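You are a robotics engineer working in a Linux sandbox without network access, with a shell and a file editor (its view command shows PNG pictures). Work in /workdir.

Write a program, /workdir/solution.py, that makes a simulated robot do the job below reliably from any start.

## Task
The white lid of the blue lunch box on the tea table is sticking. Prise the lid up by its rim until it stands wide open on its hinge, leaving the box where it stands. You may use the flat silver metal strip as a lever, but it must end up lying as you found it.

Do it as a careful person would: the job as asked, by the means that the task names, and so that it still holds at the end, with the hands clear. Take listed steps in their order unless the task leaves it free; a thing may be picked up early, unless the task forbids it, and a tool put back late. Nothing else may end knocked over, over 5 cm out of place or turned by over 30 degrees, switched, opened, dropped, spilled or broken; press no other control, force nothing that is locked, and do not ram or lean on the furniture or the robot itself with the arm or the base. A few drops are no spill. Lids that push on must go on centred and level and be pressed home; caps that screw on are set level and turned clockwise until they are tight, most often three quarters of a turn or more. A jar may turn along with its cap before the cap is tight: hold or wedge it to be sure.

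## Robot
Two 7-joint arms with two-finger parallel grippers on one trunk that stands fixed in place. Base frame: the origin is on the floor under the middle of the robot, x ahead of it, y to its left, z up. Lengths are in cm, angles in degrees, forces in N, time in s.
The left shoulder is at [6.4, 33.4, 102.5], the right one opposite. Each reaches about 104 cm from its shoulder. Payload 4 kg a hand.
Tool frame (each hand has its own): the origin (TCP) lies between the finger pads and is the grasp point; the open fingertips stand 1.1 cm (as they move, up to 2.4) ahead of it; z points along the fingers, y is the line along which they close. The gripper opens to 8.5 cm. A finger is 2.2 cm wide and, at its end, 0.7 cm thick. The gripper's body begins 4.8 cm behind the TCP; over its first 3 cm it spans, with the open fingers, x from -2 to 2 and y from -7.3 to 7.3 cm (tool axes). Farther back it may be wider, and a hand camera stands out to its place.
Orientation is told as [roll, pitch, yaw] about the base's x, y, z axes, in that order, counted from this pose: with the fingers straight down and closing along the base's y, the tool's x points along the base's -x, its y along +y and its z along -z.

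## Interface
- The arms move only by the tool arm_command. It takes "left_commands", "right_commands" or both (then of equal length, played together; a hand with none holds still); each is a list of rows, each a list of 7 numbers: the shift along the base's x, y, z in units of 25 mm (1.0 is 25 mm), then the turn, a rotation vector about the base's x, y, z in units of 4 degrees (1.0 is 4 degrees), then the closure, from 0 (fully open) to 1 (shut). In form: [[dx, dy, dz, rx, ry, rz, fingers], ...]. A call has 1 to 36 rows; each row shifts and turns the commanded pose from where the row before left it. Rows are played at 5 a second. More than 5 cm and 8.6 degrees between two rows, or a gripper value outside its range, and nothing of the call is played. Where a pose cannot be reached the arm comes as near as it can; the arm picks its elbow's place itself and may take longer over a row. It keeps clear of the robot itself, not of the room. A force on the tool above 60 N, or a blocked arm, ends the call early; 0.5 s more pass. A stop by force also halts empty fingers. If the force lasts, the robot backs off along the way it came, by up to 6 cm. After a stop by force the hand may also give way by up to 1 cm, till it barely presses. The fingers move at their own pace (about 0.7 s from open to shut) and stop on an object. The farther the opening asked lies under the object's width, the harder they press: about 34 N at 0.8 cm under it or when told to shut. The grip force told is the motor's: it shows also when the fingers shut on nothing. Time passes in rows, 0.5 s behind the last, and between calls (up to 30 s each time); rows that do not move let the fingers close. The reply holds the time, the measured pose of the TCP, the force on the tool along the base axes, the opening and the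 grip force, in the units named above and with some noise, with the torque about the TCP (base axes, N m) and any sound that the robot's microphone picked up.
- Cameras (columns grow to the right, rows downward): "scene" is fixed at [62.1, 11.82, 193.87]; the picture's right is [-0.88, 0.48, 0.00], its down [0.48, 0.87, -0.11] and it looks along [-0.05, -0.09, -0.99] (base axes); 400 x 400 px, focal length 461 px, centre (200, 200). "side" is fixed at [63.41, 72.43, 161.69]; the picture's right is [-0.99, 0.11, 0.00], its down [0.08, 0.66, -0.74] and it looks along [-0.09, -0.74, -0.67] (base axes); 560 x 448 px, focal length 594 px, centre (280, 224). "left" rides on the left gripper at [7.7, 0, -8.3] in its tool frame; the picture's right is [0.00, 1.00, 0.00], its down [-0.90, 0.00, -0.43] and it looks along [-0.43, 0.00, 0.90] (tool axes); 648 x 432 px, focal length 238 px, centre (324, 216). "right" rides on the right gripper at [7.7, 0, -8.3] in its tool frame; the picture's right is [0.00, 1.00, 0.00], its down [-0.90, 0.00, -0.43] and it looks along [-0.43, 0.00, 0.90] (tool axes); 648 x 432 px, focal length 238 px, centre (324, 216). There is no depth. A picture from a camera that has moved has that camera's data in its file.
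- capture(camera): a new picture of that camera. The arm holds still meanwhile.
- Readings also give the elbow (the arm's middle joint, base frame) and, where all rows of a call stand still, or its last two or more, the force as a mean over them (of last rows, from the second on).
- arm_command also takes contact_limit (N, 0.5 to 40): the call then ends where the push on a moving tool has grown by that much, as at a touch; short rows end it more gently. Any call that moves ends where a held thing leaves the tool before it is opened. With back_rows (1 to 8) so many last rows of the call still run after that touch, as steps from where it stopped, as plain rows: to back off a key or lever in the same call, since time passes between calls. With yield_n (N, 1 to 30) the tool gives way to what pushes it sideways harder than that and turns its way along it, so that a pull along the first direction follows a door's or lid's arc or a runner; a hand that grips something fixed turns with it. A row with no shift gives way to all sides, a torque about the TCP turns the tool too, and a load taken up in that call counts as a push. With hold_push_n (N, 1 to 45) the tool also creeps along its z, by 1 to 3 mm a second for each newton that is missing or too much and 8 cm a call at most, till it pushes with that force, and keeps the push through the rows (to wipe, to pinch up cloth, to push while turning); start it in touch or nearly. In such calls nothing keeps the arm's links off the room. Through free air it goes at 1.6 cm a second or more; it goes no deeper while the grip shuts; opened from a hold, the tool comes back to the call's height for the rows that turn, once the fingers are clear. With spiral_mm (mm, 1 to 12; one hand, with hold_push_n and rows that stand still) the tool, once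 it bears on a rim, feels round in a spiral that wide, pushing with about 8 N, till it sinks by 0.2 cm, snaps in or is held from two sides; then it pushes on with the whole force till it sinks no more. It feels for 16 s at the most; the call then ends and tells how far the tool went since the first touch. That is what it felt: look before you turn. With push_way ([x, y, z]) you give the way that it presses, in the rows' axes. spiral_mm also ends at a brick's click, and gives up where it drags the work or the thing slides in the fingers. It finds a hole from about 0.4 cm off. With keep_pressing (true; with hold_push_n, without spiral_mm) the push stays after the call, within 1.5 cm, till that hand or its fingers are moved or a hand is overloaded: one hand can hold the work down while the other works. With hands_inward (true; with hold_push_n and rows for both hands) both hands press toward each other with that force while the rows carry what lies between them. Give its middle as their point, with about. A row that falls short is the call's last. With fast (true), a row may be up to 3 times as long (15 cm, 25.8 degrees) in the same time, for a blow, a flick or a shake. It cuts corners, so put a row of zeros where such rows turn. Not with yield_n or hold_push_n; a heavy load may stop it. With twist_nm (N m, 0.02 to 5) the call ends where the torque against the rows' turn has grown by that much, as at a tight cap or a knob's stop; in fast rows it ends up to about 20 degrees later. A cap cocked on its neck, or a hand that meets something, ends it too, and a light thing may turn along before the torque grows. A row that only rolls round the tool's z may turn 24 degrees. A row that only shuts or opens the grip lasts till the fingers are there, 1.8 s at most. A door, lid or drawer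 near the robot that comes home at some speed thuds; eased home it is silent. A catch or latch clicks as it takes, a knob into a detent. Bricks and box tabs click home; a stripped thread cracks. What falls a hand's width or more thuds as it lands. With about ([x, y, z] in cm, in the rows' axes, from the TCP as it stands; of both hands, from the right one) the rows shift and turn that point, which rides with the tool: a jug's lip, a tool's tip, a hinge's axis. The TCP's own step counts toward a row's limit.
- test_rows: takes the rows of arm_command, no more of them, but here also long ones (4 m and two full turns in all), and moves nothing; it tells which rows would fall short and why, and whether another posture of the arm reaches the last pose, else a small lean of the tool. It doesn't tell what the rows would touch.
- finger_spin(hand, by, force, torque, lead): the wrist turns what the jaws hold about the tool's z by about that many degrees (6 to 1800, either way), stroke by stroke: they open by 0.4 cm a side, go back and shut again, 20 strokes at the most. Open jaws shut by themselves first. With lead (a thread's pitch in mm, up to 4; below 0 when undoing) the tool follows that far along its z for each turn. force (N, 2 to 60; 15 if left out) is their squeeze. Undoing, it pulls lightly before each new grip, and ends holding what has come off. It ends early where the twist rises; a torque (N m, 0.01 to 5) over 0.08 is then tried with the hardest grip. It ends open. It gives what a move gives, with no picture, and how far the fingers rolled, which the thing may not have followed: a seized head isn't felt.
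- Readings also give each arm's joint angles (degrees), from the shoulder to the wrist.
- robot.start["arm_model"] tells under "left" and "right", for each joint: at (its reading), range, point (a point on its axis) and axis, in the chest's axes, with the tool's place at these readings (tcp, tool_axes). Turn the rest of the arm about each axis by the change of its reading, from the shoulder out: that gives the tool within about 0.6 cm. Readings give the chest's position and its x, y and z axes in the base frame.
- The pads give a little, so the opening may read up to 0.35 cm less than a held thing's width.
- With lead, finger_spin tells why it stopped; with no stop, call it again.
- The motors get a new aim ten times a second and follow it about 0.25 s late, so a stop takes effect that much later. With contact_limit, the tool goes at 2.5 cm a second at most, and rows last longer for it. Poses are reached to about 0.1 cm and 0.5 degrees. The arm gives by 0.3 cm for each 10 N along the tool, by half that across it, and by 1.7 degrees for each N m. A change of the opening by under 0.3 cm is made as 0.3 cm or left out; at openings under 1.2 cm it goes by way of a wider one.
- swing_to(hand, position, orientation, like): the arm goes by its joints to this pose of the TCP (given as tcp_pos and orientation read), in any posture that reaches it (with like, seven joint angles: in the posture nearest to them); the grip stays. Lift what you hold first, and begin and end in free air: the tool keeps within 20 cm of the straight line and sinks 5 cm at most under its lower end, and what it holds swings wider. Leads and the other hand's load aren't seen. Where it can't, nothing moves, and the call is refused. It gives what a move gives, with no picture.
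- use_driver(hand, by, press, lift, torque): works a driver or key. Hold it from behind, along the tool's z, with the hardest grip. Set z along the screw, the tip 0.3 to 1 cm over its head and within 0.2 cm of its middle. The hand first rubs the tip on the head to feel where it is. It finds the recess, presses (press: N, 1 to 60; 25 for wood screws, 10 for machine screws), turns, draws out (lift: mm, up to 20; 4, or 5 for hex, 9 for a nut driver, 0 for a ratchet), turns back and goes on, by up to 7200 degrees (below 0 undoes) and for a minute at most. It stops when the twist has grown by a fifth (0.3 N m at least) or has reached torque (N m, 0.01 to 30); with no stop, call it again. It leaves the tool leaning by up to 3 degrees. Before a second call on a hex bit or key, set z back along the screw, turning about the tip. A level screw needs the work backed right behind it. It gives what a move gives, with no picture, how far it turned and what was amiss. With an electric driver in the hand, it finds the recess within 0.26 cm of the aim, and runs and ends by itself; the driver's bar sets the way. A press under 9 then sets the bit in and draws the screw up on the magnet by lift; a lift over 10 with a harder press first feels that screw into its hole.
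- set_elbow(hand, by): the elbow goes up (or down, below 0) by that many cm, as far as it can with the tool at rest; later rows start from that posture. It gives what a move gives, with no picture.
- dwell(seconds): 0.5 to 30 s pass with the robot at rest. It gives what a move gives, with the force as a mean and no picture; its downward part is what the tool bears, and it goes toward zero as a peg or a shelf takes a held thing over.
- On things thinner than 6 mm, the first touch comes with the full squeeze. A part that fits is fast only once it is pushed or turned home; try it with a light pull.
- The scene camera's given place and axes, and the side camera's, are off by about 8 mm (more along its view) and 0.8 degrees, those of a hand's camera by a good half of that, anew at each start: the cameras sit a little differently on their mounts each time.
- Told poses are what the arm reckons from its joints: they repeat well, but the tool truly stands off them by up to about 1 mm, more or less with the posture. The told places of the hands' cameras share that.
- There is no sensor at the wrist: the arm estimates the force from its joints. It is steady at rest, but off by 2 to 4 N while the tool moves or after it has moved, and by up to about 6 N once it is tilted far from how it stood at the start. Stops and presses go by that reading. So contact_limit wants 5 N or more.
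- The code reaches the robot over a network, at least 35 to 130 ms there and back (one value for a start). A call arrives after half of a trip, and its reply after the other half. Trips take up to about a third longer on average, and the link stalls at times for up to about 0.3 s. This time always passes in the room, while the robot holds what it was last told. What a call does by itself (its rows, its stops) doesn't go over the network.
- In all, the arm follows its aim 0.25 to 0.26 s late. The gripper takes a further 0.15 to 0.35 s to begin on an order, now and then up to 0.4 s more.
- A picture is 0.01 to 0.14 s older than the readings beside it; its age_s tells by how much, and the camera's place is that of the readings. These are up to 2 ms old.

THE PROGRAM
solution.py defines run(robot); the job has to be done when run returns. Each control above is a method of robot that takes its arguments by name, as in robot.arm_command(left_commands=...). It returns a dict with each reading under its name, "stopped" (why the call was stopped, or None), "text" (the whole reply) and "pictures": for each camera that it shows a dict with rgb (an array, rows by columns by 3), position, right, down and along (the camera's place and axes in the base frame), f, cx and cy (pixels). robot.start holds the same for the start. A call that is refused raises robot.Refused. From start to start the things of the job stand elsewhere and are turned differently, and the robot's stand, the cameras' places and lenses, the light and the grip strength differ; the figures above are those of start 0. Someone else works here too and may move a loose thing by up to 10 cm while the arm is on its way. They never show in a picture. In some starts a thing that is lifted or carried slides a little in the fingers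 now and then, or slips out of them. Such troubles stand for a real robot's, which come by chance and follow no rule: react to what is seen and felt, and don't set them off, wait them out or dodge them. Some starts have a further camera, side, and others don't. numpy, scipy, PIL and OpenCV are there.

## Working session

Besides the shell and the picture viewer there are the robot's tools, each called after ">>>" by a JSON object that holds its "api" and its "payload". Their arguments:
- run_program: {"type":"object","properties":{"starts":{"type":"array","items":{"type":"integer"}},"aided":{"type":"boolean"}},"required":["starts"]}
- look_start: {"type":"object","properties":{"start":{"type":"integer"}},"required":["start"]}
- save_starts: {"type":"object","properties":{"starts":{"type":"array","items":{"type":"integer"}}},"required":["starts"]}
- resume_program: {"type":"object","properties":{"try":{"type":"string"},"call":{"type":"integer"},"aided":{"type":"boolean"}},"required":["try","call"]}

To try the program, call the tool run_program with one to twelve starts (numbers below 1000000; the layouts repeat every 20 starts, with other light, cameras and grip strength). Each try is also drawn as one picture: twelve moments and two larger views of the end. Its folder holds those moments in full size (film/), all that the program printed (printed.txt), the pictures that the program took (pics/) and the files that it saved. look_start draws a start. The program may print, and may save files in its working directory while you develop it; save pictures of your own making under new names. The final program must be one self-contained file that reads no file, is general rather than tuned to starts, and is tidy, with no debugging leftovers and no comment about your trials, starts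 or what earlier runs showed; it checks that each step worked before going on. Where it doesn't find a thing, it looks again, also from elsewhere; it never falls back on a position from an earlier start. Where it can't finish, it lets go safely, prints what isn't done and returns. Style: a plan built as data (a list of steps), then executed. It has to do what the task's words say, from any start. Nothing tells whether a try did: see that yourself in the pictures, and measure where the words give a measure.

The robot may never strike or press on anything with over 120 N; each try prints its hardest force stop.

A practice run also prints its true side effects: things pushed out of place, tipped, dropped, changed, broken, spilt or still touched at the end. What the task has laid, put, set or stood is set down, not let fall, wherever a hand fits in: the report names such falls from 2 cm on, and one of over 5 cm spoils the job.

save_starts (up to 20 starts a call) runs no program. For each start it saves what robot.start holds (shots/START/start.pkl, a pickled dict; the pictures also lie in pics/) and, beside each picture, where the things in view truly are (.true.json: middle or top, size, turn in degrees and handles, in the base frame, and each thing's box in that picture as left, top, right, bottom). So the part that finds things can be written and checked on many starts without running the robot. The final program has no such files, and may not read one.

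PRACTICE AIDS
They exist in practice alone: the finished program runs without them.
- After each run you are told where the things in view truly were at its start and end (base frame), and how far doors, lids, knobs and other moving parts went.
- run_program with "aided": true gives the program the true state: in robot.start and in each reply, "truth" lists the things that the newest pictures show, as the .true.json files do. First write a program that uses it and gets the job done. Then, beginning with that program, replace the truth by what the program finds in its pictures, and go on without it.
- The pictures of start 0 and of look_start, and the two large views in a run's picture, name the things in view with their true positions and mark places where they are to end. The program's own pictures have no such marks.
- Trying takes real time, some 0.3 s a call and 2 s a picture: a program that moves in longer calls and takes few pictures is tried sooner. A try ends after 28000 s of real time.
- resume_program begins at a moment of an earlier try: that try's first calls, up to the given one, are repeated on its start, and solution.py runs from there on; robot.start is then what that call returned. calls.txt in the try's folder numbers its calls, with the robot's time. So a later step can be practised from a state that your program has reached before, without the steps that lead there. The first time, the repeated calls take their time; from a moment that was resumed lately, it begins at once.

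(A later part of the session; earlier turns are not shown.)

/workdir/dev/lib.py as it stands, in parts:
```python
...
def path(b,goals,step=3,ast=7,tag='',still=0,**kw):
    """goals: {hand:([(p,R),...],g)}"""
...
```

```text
   TRUTH lid (26.4, [80.5, 1.1, 92.8], [0.0, 1.0, 0.0]) box ([74.1, 1.1, 90.4], -90.0, 0)
swing t 33.2 l err [ 0.01 -0.07  0.07] 0.1 p [63.29, 20.98, 105.01] F [-0.8, -2.1, 0.0] J567 [-46.5, 62.7, 83.1] r err [-0.11 -0.01 -0.01] 0.2 p [73.25, -5.31, 104.09] F [0.3, -2.8, -1.9] J567 [23.6, 2.8, -30.2] [0.37, -0.02, 0.28]  
   TRUTH lid (57.2, [80.5, 1.1, 92.8], [0.0, 1.0, 0.0]) box ([74.1, 1.1, 90.4], -90.0, 0)
swing t 35.9 l err [ 0.01 -0.06  0.07] 0.1 p [63.29, 20.99, 105.01] F [-0.8, -1.9, 0.0] J567 [-46.5, 62.7, 83.1] r err [-0.14  0.03 -0.01] 0.2 p [80.33, -5.41, 105.75] F [1.2, -3.3, 0.5] J567 [22.9, 12.2, -23.2] [0.48, 0.32, 0.35]  
   TRUTH lid (88.7, [80.5, 1.1, 92.8], [0.0, 1.0, 0.0]) box ([74.1, 1.1, 90.4], -90.0, 0)
swing t 38.4 l err [ 0.01 -0.06  0.07] 0.1 p [63.29, 20.99, 105.01] F [-0.8, -1.9, 0.1] J567 [-46.5, 62.6, 83.1] r err [-0.15  0.07 -0.01] 0.2 p [85.65, -5.47, 104.34] F [0.1, -2.0, 0.3] J567 [22.2, 16.3, -18.7] [0.13, 0.14, 0.28]  
   TRUTH lid (120.0, [80.5, 1.1, 92.8], [0.0, 1.0, 0.0]) box ([74.1, 1.1, 90.4], -90.0, 0)
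back t 41.2 l err [-0.02 -0.08  0.09] 0.1 p [63.26, 20.97, 105.03] F [-0.4, -1.0, 0.3] J567 [-46.5, 62.6, 83.0] r err [-0.13  0.06 -0.07] 0.2 p [63.67, -5.04, 110.28] F [1.0, -3.9, 0.5] J567 [27.1, 8.8, -36.7] [0.45, 0.24, 0.42]  
   TRUTH lid (120.0, [80.5, 1.1, 92.8], [0.0, 1.0, 0.0]) box ([74.1, 1.1, 90.4], -90.0, 0)

start 15: the program ran to its end; ended at 46 s after 41 calls; force stops 0; side effects: none; picture: runs/024_start15/film.png
truly, at the start (base frame, cm): lunch box lid middle [68.8, 1.0, 93.2], turned to -0.0 degrees (shut 0.0, open 120.0); short track offcut middle [92.4, 31.5, 88.6], turned 8.0 degrees; microwave door middle [62.6, -41.4, 102.1], turned to 0.0 degrees (shut 0.0, open 100.0); kettle switch middle [61.1, 41.3, 91.8], turned to 0.0 degrees (shut 0.0, open 14.0)
truly, at the end (base frame, cm): lunch box lid middle [79.2, 1.4, 98.4], turned to 120.0 degrees (shut 0.0, open 120.0); short track offcut middle [92.4, 31.5, 88.6], turned 8.0 degrees; lunch box middle [69.2, 1.0, 90.4], turned -88.0 degrees; kettle switch middle [61.1, 41.3, 91.8], turned to 0.0 degrees (shut 0.0, open 14.0); kettle middle [70.8, 43.7, 99.4], turned -90.0 degrees; kettle lid middle [70.9, 46.5, 109.5], turned to -0.0 degrees (shut 0.0, open 82.0); kettle base middle [70.8, 46.8, 89.1], turned -90.0 degrees; microwave door middle [62.6, -41.4, 102.1], turned to 0.0 degrees (shut 0.0, open 100.0); mug middle [81.8, -35.0, 119.7], turned 0.0 degrees; flask cup middle [95.7, -14.3, 111.2], turned 0.0 degrees; vacuum flask middle [95.7, -14.3, 100.6], turned 0.0 degrees
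truly, parts that move: lunch box lid turns from 0 (shut) to 120 (open) degrees: -0 at the start, -0 to 120 on the way, 120 at the end; microwave door turns from 0 (shut) to 100 (open) degrees: 0 at the start, 0 to 0 on the way, 0 at the end; kettle switch turns from 0 (shut) to 14 (open) degrees: 0 at the start, 0 to 0 on the way, 0 at the end; kettle lid turns from 0 (shut) to 82 (open) degrees: -0 at the start, -0 to -0 on the way, -0 at the end; microwave turntable turns from 0 (shut) to 90 (open) degrees: 0 at the start, 0 to 0 on the way, 0 at the end
.3] J567 [-48.7, 33.0, 82.4] r err [ 0.67 -2.41 -0.24] 3.5 p [61.94, -4.73, 92.39] F [0.8, -29.0, -2.2] J567 [143.0, 47.5, -143.3] [0.03, -0.01, -0.84]  
  dev [-0.07  0.01 -0.11] [-0.01        0.08164654  0.04231256]
   TRUTH lid (4.9, [75.0, 0.9, 93.0], [0.01, 1.0, -0.02]) box ([68.6, 0.9, 90.6], -90.0, 1)
ease t 27.4 l err [-0.1   0.17  0.05] 0.3 p [63.61, 12.51, 92.78] F [1.1, 3.3, -1.0] J567 [-49.1, 36.9, 84.4] r err [ 0.01 -0.2  -0.09] 0.3 p [61.95, -4.93, 92.3] F [0.8, -3.9, -1.0] J567 [149.5, 45.5, -145.2] [0.09, 0.14, -0.19]  
apart t 29.5 l err [-0.02  0.02 -0.02] 0.3 p [64.27, 14.73, 92.92] F [-0.3, -0.2, -1.2] J567 [-48.9, 39.0, 86.3] r err [-0.02 -0.05 -0.03] 0.3 p [61.92, -5.28, 92.36] F [-1.2, 0.2, -1.1] J567 [150.3, 45.3, -145.3] [-0.06, -0.03, -0.44]  
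   TRUTH lid (4.8, [75.1, 1.2, 92.8], [-0.01, 1.0, 0.0]) box ([68.7, 1.1, 90.4], -89.0, 0)
lift t 34.2 l err [0.02 0.07 0.09] 0.2 p [57.81, 20.81, 105.03] F [1.2, -0.4, -1.9] J567 [-40.2, 54.2, 79.3] r err [-0.02 -0.13 -0.  ] 0.2 p [63.51, -5.47, 98.73] F [0.1, -0.4, -0.7] J567 [125.6, 28.8, -122.9] [-0.04, 0.08, -0.41]  
   TRUTH lid (26.8, [75.6, 1.2, 92.8], [-0.03, 1.0, 0.0]) box ([69.2, 1.0, 90.4], -88.0, 0)
swing t 37.1 l err [0.02 0.05 0.08] 0.2 p [57.81, 20.79, 105.02] F [1.2, -0.4, -1.9] J567 [-40.2, 54.2, 79.3] r err [-0.09 -0.06 -0.02] 0.2 p [68.56, -5.35, 104.08] F [-0.9, 0.0, -1.2] J567 [100.2, 15.9, -97.9] [-0.14, -0.13, -0.44]  
   TRUTH lid (57.4, [75.6, 1.2, 92.8], [-0.03, 1.0, 0.0]) box ([69.2, 1.0, 90.4], -88.0, 0)
swing t 40.0 l err [0.02 0.05 0.08] 0.2 p [57.81, 20.79, 105.02] F [0.9, -0.6, -1.7] J567 [-40.2, 54.2, 79.3] r err [-0.03 -0.15 -0.04] 0.1 p [75.73, -5.37, 105.72] F [-0.7, -0.7, -0.4] J567 [75.3, 17.9, -66.2] [-0.06, -0.06, -0.2]  
   TRUTH lid (89.3, [75.6, 1.2, 92.8], [-0.03, 1.0, 0.0]) box ([69.2, 1.0, 90.4], -88.0, 0)
swing t 42.7 l err [0.02 0.05 0.08] 0.2 p [57.81, 20.79, 105.02] F [1.0, -0.7, -1.8] J567 [-40.2, 54.2, 79.3] r err [-0.11 -0.12 -0.08] 0.2 p [80.98, -5.29, 104.27] F [-0.4, -1.1, -0.1] J567 [70.8, 20.3, -56.1] [-0.09, 0.04, -0.17]  
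   TRUTH lid (120.0, [75.6, 1.2, 92.8], [-0.03, 1.0, 0.0]) box ([69.2, 1.0, 90.4], -88.0, 0)
back t 45.9 l err [0.02 0.05 0.07] 0.2 p [57.81, 20.79, 105.01] F [0.8, -0.2, -1.3] J567 [-40.2, 54.2, 79.3] r err [-0.1  -0.11 -0.05] 0.2 p [58.99, -5.5, 110.3] F [-1.0, -1.6, -1.1] J567 [75.7, 18.1, -80.2] [0.14, -0.06, -0.06]  
   TRUTH lid (120.0, [75.6, 1.2, 92.8], [-0.03, 1.0, 0.0]) box ([69.2, 1.0, 90.4], -88.0, 0)

start 0: the program ran to its end; ended at 42 s after 41 calls; force stops 0; side effects: none; picture: runs/024_start0/film.png
truly, at the start (base frame, cm): lunch box lid middle [68.8, 6.0, 93.2], turned to -0.0 degrees (shut 0.0, open 120.0); short track offcut middle [84.9, 15.3, 88.6], turned 84.0 degrees; microwave door middle [62.6, -36.4, 102.1], turned to 0.0 degrees (shut 0.0, open 100.0)
truly, at the end (base frame, cm): lunch box lid middle [79.2, 6.4, 98.4], turned to 120.0 degrees (shut 0.0, open 120.0); short track offcut middle [84.9, 15.3, 88.6], turned 84.0 degrees; lunch box middle [69.3, 6.2, 90.4], turned -89.0 degrees; kettle switch middle [61.1, 46.3, 91.8], turned to 0.0 degrees (shut 0.0, open 14.0); kettle middle [70.8, 48.7, 99.4], turned -90.0 degrees; kettle base middle [70.8, 51.8, 89.1], turned -90.0 degrees; microwave door middle [62.6, -36.4, 102.1], turned to 0.0 degrees (shut 0.0, open 100.0); mug middle [81.8, -30.0, 119.7], turned 0.0 degrees; flask cup middle [95.7, -9.3, 111.2], turned 0.0 degrees; vacuum flask middle [95.7, -9.3, 100.6], turned 0.0 degrees
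truly, parts that move: lunch box lid turns from 0 (shut) to 120 (open) degrees: -0 at the start, -0 to 120 on the way, 120 at the end; microwave door turns from 0 (shut) to 100 (open) degrees: 0 at the start, 0 to 0 on the way, 0 at the end; kettle switch turns from 0 (shut) to 14 (open) degrees: 0 at the start, 0 to 0 on the way, 0 at the end; kettle lid turns from 0 (shut) to 82 (open) degrees: -0 at the start, -0 to -0 on the way, -0 at the end; microwave turntable turns from 0 (shut) to 90 (open) degrees: 0 at the start, 0 to 0 on the way, 0 at the end
71] F [1.5, 29.2, 10.9] J567 [-70.0, 52.4, 101.2] r err [ 0.75 -2.51 -0.29] 3.6 p [61.97, 0.36, 92.61] F [-3.2, -27.8, 3.6] J567 [140.9, 41.1, -152.7] [-0.43, 0.24, -0.85]  
  dev [-0.08 -0.03 -0.14] [ 0.          0.03164654 -0.02768744]
   TRUTH lid (5.2, [75.1, 5.9, 93.1], [0.01, 1.0, -0.03]) box ([68.7, 5.9, 90.7], -91.0, 2)
ease t 25.1 l err [-0.04  0.24 -0.05] 0.2 p [63.81, 17.57, 92.66] F [-0.5, 0.7, 0.9] J567 [-69.1, 55.5, 102.0] r err [-0.04 -0.14 -0.05] 0.4 p [61.93, 0.22, 92.56] F [-1.5, -0.4, 2.1] J567 [145.8, 41.2, -151.9] [-0.19, 0.35, -0.44]  
apart t 27.0 l err [-0.04  0.08  0.03] 0.1 p [64.25, 19.79, 92.97] F [0.8, -2.3, -0.7] J567 [-68.2, 57.6, 103.2] r err [-0.04 -0.01  0.03] 0.3 p [61.93, -0.15, 92.64] F [-0.4, 3.1, 2.6] J567 [146.7, 41.1, -152.1] [-0.23, 0.49, -0.43]  
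   TRUTH lid (5.7, [75.2, 6.2, 92.8], [-0.01, 1.0, 0.0]) box ([68.8, 6.2, 90.4], -90.0, 0)
lift t 31.5 l err [0.03 0.15 0.05] 0.1 p [57.92, 25.89, 104.99] F [0.3, -1.5, 1.3] J567 [-53.6, 68.2, 95.0] r err [-0.07  0.    0.03] 0.2 p [63.56, -0.34, 98.76] F [-1.6, 0.6, 3.2] J567 [119.7, 24.5, -125.3] [0.0, 0.33, -0.28]  
   TRUTH lid (27.0, [75.7, 6.3, 92.8], [-0.01, 1.0, 0.0]) box ([69.3, 6.2, 90.4], -89.0, 0)
swing t 34.1 l err [0.03 0.13 0.04] 0.1 p [57.92, 25.87, 104.98] F [0.4, -1.7, 1.3] J567 [-53.6, 68.2, 95.0] r err [-0.05  0.01  0.06] 0.2 p [68.7, -0.28, 104.16] F [-1.2, 1.3, 5.1] J567 [87.1, 14.8, -91.3] [-0.21, 0.56, -0.33]  
   TRUTH lid (58.1, [75.7, 6.3, 92.8], [-0.01, 1.0, 0.0]) box ([69.3, 6.2, 90.4], -89.0, 0)
swing t 36.8 l err [0.03 0.14 0.04] 0.1 p [57.92, 25.88, 104.98] F [0.7, -1.0, 0.9] J567 [-53.6, 68.2, 95.0] r err [-0.05 -0.02  0.04] 0.2 p [75.81, -0.24, 105.8] F [-0.5, 1.6, 3.0] J567 [67.9, 19.7, -63.7] [-0.4, 0.37, -0.36]  
   TRUTH lid (89.7, [75.7, 6.3, 92.8], [-0.01, 1.0, 0.0]) box ([69.3, 6.2, 90.4], -89.0, 0)
swing t 39.2 l err [0.03 0.14 0.04] 0.1 p [57.92, 25.88, 104.98] F [0.5, -1.0, 0.9] J567 [-53.6, 68.2, 95.0] r err [-0.08  0.05  0.05] 0.2 p [81.11, -0.12, 104.4] F [-2.6, 1.9, 2.2] J567 [63.8, 22.0, -54.0] [-0.24, 0.02, -0.29]  
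   TRUTH lid (120.0, [75.7, 6.3, 92.8], [-0.01, 1.0, 0.0]) box ([69.3, 6.2, 90.4], -89.0, 0)
back t 42.1 l err [0.03 0.13 0.04] 0.1 p [57.92, 25.87, 104.98] F [0.1, -1.0, 1.4] J567 [-53.6, 68.2, 95.0] r err [-0.06 -0.    0.02] 0.2 p [59.13, -0.39, 110.37] F [-1.4, 1.6, 2.7] J567 [72.3, 22.5, -80.7] [-0.06, 0.3, -0.24]  
   TRUTH lid (120.0, [75.7, 6.3, 92.8], [-0.01, 1.0, 0.0]) box ([69.3, 6.2, 90.4], -89.0, 0)

start 6: the program ran to its end; ended at 42 s after 41 calls; force stops 0; side effects: none; picture: runs/024_start6/film.png
truly, at the start (base frame, cm): lunch box lid middle [73.8, 1.0, 93.2], turned to -0.0 degrees (shut 0.0, open 120.0); short track offcut middle [62.4, 24.7, 88.6], turned 145.0 degrees
truly, at the end (base frame, cm): lunch box lid middle [84.3, 1.3, 98.4], turned to 120.0 degrees (shut 0.0, open 120.0); short track offcut middle [62.4, 24.7, 88.6], turned 145.0 degrees; kettle switch middle [66.1, 41.3, 91.8], turned to 0.0 degrees (shut 0.0, open 14.0); lunch box middle [74.3, 1.3, 90.4], turned -90.0 degrees; kettle middle [75.8, 43.7, 99.4], turned -90.0 degrees; kettle lid middle [75.9, 46.5, 109.5], turned to -0.0 degrees (shut 0.0, open 82.0); kettle base middle [75.8, 46.8, 89.1], turned -90.0 degrees; microwave door middle [67.6, -41.4, 102.1], turned to 0.0 degrees (shut 0.0, open 100.0); flask cup middle [100.7, -14.3, 111.2], turned 0.0 degrees; vacuum flask middle [100.7, -14.3, 100.6], turned 0.0 degrees
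truly, parts that move: lunch box lid turns from 0 (shut) to 120 (open) degrees: -0 at the start, -0 to 120 on the way, 120 at the end; kettle switch turns from 0 (shut) to 14 (open) degrees: 0 at the start, 0 to 0 on the way, 0 at the end; microwave door turns from 0 (shut) to 100 (open) degrees: 0 at the start, 0 to 0 on the way, 0 at the end; kettle lid turns from 0 (shut) to 82 (open) degrees: -0 at the start, -0 to -0 on the way, -0 at the end; microwave turntable turns from 0 (shut) to 90 (open) degrees: 0 at the start, 0 to 0 on the way, 0 at the end
 92.75] F [1.1, 29.6, 10.0] J567 [-42.1, 37.3, 75.8] r err [ 0.5  -2.88 -0.31] 3.7 p [66.86, -4.54, 92.54] F [1.6, -27.3, -2.8] J567 [9.3, -27.6, -32.5] [0.04, -0.2, -0.6]  
  dev [ 0.    0.01 -0.11] [0.02       0.06164654 0.04231256]
   TRUTH lid (5.2, [80.1, 0.9, 93.0], [0.02, 1.0, -0.02]) box ([73.7, 1.0, 90.6], -91.0, 1)
ease t 24.2 l err [-0.01  0.23  0.04] 0.1 p [68.94, 12.67, 92.79] F [-1.5, 1.4, -1.3] J567 [-41.7, 40.7, 77.1] r err [-0.08 -0.19 -0.03] 0.4 p [66.78, -4.73, 92.51] F [3.1, -2.6, -2.2] J567 [15.0, -30.7, -33.3] [0.2, 0.08, 0.23]  
apart t 26.2 l err [-0.01  0.05  0.04] 0.2 p [69.28, 14.76, 92.98] F [-0.6, 0.0, -1.8] J567 [-41.6, 42.3, 78.9] r err [-0.08 -0.02  0.  ] 0.2 p [66.78, -5.06, 92.54] F [3.0, 0.4, -0.9] J567 [15.8, -31.2, -33.3] [0.06, 0.18, 0.28]  
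   TRUTH lid (5.0, [80.2, 1.2, 92.8], [0.01, 1.0, 0.0]) box ([73.8, 1.2, 90.4], -90.0, 0)
lift t 30.6 l err [-0.08  0.09  0.05] 0.1 p [63.2, 21.17, 104.99] F [0.7, -0.9, -0.7] J567 [-36.9, 57.0, 76.3] r err [-0.08  0.04  0.03] 0.2 p [68.42, -5.07, 98.76] F [1.2, 0.0, -3.1] J567 [15.1, -10.2, -27.4] [0.16, -0.26, 0.07]  
   TRUTH lid (26.8, [80.7, 1.3, 92.8], [0.0, 1.0, 0.0]) box ([74.3, 1.3, 90.4], -90.0, 0)
swing t 33.3 l err [-0.08  0.07  0.05] 0.1 p [63.2, 21.15, 104.99] F [0.7, -1.0, -0.8] J567 [-36.9, 57.0, 76.3] r err [-0.06 -0.08 -0.  ] 0.2 p [73.56, -5.24, 104.1] F [1.4, -1.0, -2.0] J567 [19.6, 2.7, -25.6] [0.07, -0.17, 0.3]  
   TRUTH lid (57.5, [80.7, 1.3, 92.8], [-0.01, 1.0, 0.0]) box ([74.3, 1.3, 90.4], -90.0, 0)
swing t 36.1 l err [-0.08  0.06  0.05] 0.1 p [63.2, 21.14, 104.99] F [0.7, -1.0, -0.8] J567 [-36.9, 57.0, 76.3] r err [-0.09 -0.08 -0.  ] 0.2 p [80.65, -5.31, 105.76] F [2.0, -0.8, -0.3] J567 [19.2, 12.1, -19.4] [0.03, 0.04, 0.25]  
   TRUTH lid (89.2, [80.7, 1.3, 92.8], [-0.01, 1.0, 0.0]) box ([74.3, 1.3, 90.4], -90.0, 0)
swing t 38.6 l err [-0.08  0.07  0.05] 0.1 p [63.2, 21.15, 104.99] F [0.2, -1.2, -0.8] J567 [-36.9, 57.0, 76.3] r err [-0.12 -0.08 -0.05] 0.2 p [85.94, -5.37, 104.3] F [1.6, -0.2, -1.7] J567 [22.5, 16.5, -18.1] [0.16, -0.07, 0.24]  
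   TRUTH lid (120.0, [80.7, 1.3, 92.8], [-0.01, 1.0, 0.0]) box ([74.3, 1.3, 90.4], -90.0, 0)
back t 41.5 l err [-0.08  0.06  0.04] 0.1 p [63.2, 21.14, 104.98] F [-0.1, 1.5, -0.8] J567 [-36.9, 57.0, 76.3] r err [-0.13 -0.04 -0.04] 0.2 p [63.93, -5.11, 110.31] F [1.9, -0.4, -2.1] J567 [26.6, 8.3, -35.6] [0.32, -0.1, 0.18]  
   TRUTH lid (120.0, [80.7, 1.3, 92.8], [-0.01, 1.0, 0.0]) box ([74.3, 1.3, 90.4], -90.0, 0)

start 19: the program ran to its end; ended at 42 s after 41 calls; force stops 0; side effects: none; picture: runs/024_start19/film.png
truly, at the start (base frame, cm): lunch box lid middle [73.8, -4.0, 93.2], turned to -0.0 degrees (shut 0.0, open 120.0); short track offcut middle [62.5, 20.2, 88.6], turned -18.0 degrees
truly, at the end (base frame, cm): lunch box lid middle [84.4, -3.4, 98.4], turned to 120.0 degrees (shut 0.0, open 120.0); short track offcut middle [62.5, 20.2, 88.6], turned -18.0 degrees; lunch box middle [74.4, -3.6, 90.4], turned -89.0 degrees; kettle switch middle [66.1, 36.3, 91.8], turned to 0.0 degrees (shut 0.0, open 14.0); kettle middle [75.8, 38.7, 99.4], turned -90.0 degrees; kettle lid middle [75.9, 41.5, 109.5], turned to -0.0 degrees (shut 0.0, open 82.0); kettle base middle [75.8, 41.8, 89.1], turned -90.0 degrees; microwave door middle [67.6, -46.4, 102.1], turned to 0.0 degrees (shut 0.0, open 100.0); flask cup middle [100.7, -19.3, 111.2], turned 0.0 degrees; mug middle [86.8, -40.0, 119.7], turned 0.0 degrees; vacuum flask middle [100.7, -19.3, 100.6], turned 0.0 degrees
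truly, parts that move: lunch box lid turns from 0 (shut) to 120 (open) degrees: -0 at the start, -0 to 120 on the way, 120 at the end; kettle switch turns from 0 (shut) to 14 (open) degrees: 0 at the start, 0 to 0 on the way, 0 at the end; microwave door turns from 0 (shut) to 100 (open) degrees: 0 at the start, 0 to 0 on the way, 0 at the end; kettle lid turns from 0 (shut) to 82 (open) degrees: -0 at the start, -0 to -0 on the way, -0 at the end; microwave turntable turns from 0 (shut) to 90 (open) degrees: 0 at the start, 0 to 0 on the way, 0 at the end
 92.78] F [2.7, 30.4, 11.7] J567 [-47.4, 37.6, 74.3] r err [ 0.52 -2.72 -0.29] 3.4 p [66.95, -9.56, 92.4] F [1.9, -28.4, -0.5] J567 [-4.0, -30.6, -3.4] [0.0, 0.4, -0.44]  
  dev [-0.09  0.05 -0.1 ] [0.         0.06164654 0.00231256]
   TRUTH lid (5.0, [80.1, -4.0, 93.0], [0.01, 1.0, -0.01]) box ([73.7, -3.9, 90.5], -91.0, 1)
ease t 24.8 l err [-0.14  0.25  0.01] 0.2 p [68.63, 7.74, 92.79] F [0.9, 2.2, 0.1] J567 [-47.0, 40.9, 75.7] r err [-0.01 -0.13 -0.11] 0.4 p [66.94, -9.69, 92.29] F [3.9, -3.7, -1.7] J567 [3.0, -31.2, -5.2] [0.18, 0.4, 0.47]  
apart t 26.8 l err [-0.12  0.01  0.06] 0.2 p [69.17, 9.72, 93.0] F [-0.8, -1.0, 0.7] J567 [-47.0, 42.5, 77.5] r err [-0.08  0.   -0.01] 0.2 p [66.87, -10.06, 92.39] F [3.9, -0.2, -0.5] J567 [4.2, -31.2, -5.5] [0.12, 0.64, 0.48]  
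   TRUTH lid (4.6, [80.2, -3.6, 92.8], [-0.01, 1.0, 0.0]) box ([73.8, -3.7, 90.4], -89.0, 0)
lift t 31.3 l err [-0.06  0.05  0.09] 0.2 p [62.83, 15.99, 105.03] F [-0.1, 0.0, -0.4] J567 [-41.1, 55.1, 73.4] r err [-0.07  0.01 -0.03] 0.2 p [68.56, -10.13, 98.7] F [1.0, 0.8, -2.1] J567 [-4.2, -12.2, 3.6] [0.04, 0.08, -0.01]  
   TRUTH lid (26.5, [80.7, -3.5, 92.8], [-0.02, 1.0, 0.0]) box ([74.3, -3.6, 90.4], -89.0, 0)
swing t 34.0 l err [-0.05  0.04  0.08] 0.2 p [62.84, 15.98, 105.02] F [0.0, 0.3, -0.4] J567 [-41.1, 55.1, 73.4] r err [-0.1  -0.02 -0.07] 0.2 p [73.65, -10.11, 104.03] F [2.0, -1.7, -1.8] J567 [-2.8, 1.0, 4.1] [0.26, 0.21, 0.43]  
   TRUTH lid (57.1, [80.8, -3.5, 92.8], [-0.02, 1.0, 0.0]) box ([74.4, -3.6, 90.4], -89.0, 0)
swing t 36.7 l err [-0.05  0.04  0.08] 0.2 p [62.84, 15.98, 105.02] F [-0.1, 0.2, -0.6] J567 [-41.1, 55.1, 73.4] r err [-0.11  0.03 -0.07] 0.2 p [80.75, -9.99, 105.69] F [0.4, 0.8, -1.1] J567 [-2.2, 10.2, 5.8] [0.02, 0.13, 0.13]  
   TRUTH lid (89.0, [80.8, -3.5, 92.8], [-0.02, 1.0, 0.0]) box ([74.4, -3.6, 90.4], -89.0, 0)
swing t 39.2 l err [-0.05  0.04  0.08] 0.2 p [62.84, 15.98, 105.02] F [0.0, 0.1, -0.5] J567 [-41.1, 55.1, 73.4] r err [-0.1   0.04 -0.08] 0.2 p [86.09, -9.93, 104.27] F [2.9, 0.3, -1.8] J567 [-1.9, 14.4, 7.3] [0.07, 0.35, 0.32]  
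   TRUTH lid (120.0, [80.8, -3.5, 92.8], [-0.02, 1.0, 0.0]) box ([74.4, -3.6, 90.4], -89.0, 0)
back t 42.1 l err [-0.06  0.04  0.07] 0.2 p [62.83, 15.98, 105.01] F [0.0, 0.0, -0.2] J567 [-41.1, 55.1, 73.4] r err [-0.08 -0.02 -0.05] 0.3 p [64.11, -10.21, 110.3] F [2.8, 0.0, -0.2] J567 [-0.4, 5.9, -2.5] [0.07, 0.38, 0.35]  
   TRUTH lid (120.0, [80.8, -3.5, 92.8], [-0.02, 1.0, 0.0]) box ([74.4, -3.6, 90.4], -89.0, 0)
```

```bash
cd /workdir; ls runs/024_start1/pics/*.png | xargs -n1 basename | tr '\n' ' '; cat > dev/pale.py <<'E'
import sys,numpy as np,cv2
from PIL import Image
fs=sys.argv[1:]
out=[]
for f in fs:
    a=np.asarray(Image.open(f).convert('RGB'))/255.
    a=cv2.resize(a,(486,324),interpolation=cv2.INTER_AREA)
    p=a.min(2)/(a.max(2)+.25)/.8
    out.append(np.vstack([a,np.dstack([p]*3)]))
rows=[np.hstack(out[i:i+4]) for i in range(0,len(out),4)]
Image.fromarray((np.clip(np.vstack(rows),0,1)*255).astype('uint8')).save('dev/a.png')
E
python3 dev/pale.py runs/024_start1/pics/002_left.png runs/024_start3/pics/003_right.png runs/024_start7/pics/007_right.png runs/024_start11/pics/006_left.png runs/024_start18/pics/039_right.png runs/024_start6/pics/040_left.png runs/024_start19/pics/041_scene.png runs/024_start5/pics/008_scene.png
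```

```text
000_left.png 000_right.png 000_scene.png 000_side.png 002_left.png 003_right.png 004_scene.png 007_left.png 008_right.png 009_scene.png 011_left.png 012_right.png 015_left.png 016_right.png 021_right.png 023_left.png 024_right.png 028_left.png 029_right.png 032_right.png 033_left.png 035_right.png 036_left.png 039_right.png 040_left.png 042_right.png 043_left.png 046_right.png 047_left.png 048_scene.png Traceback (most recent call last):
  File "/workdir/dev/pale.py", line 6, in <module>
    a=np.asarray(Image.open(f).convert('RGB'))/255.
                 ~~~~~~~~~~^^^
    fp = builtins.open(filename, "rb")
FileNotFoundError: [Errno 2] No such file or directory: 'runs/024_start7/pics/007_right.png'
```

View /workdir/dev/a.png

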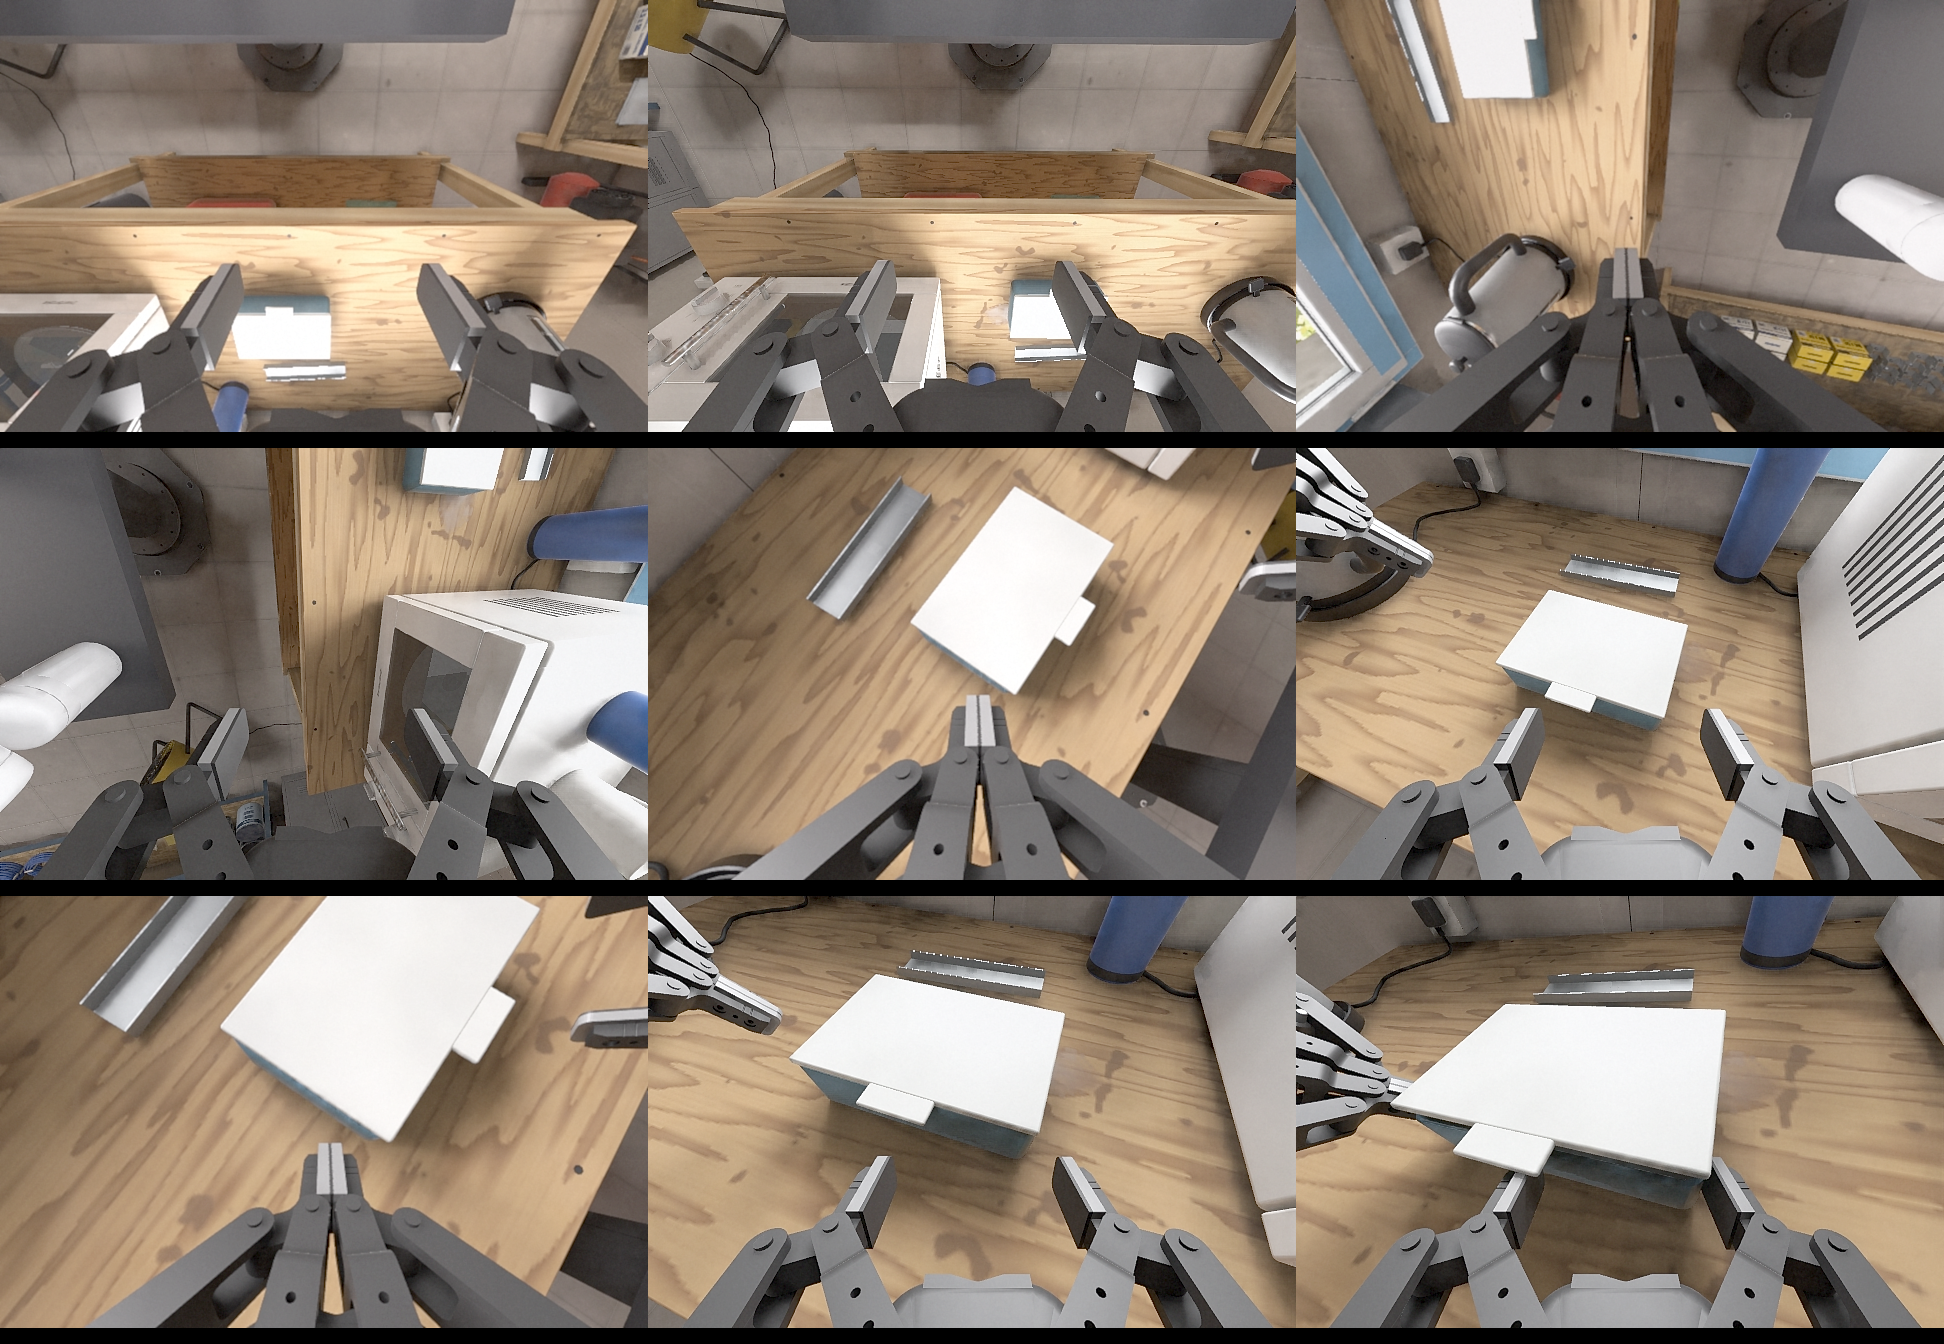

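```bash
cd /workdir; cat > dev/data.py <<'E'
import glob,json,re,ast,numpy as np
from PIL import Image
ST={'left':'start look1 hover low in pop apart lift s60 s92 s116 back'.split(),'right':'start look1 hover low in sq pop apart lift s60 s92 s116 back'.split(),'scene':'start look1 hover back'.split(),'side':['start']}
def load(f):
    d=json.load(open(f[:-4]+'.json')); p={k:(np.array(v) if isinstance(v,list) else v) for k,v in d.items()}; p['rgb']=np.asarray(Image.open(f).convert('RGB')); return p
def files(s,run='024'):
    out={}
    for c,st in ST.items():
        for n,f in zip(st,sorted(glob.glob(f'/workdir/runs/{run}_start{s}/pics/*_{c}.png'))): out[n,c]=f
    return out
def truth(s,run='024'):
    L=[l for l in open(f'/workdir/runs/{run}_start{s}/printed.txt') if 'TRUTH' in l]
    out={}
    for n,l in zip(ST['right'][1:],L):
        now,pv,ax=ast.literal_eval(re.search(r'lid (\(.*?\)) box',l).group(1)); out[n]=(now,np.array(pv),np.degrees(np.arctan2(-ax[0],ax[1])))
    out['start']=out['look1']
    return out
S=[1,3,5,7,11,18,15,0,6,19]
E
python3 dev/pale.py $(python3 -c "
import sys; sys.path.insert(0,'dev')
from data import *
for s,k in ((1,('look1','left')),(3,('look1','right')),(7,('hover','right')),(11,('hover','left')),(18,('back','right')),(6,('back','left')),(19,('back','scene')),(5,('hover','scene'))): print(files(s)[k])"); cat runs/024_start1/pics/002_left.json
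```

```text
{"position": [44.3, 20.53, 119.14], "right": [-0.2131, 0.7612, -0.6125], "down": [0.4632, 0.6306, 0.6227], "along": [0.8602, -0.151, -0.487], "f": 238.4, "cx": 324.0, "cy": 216.0, "age_s": 0.025}
```

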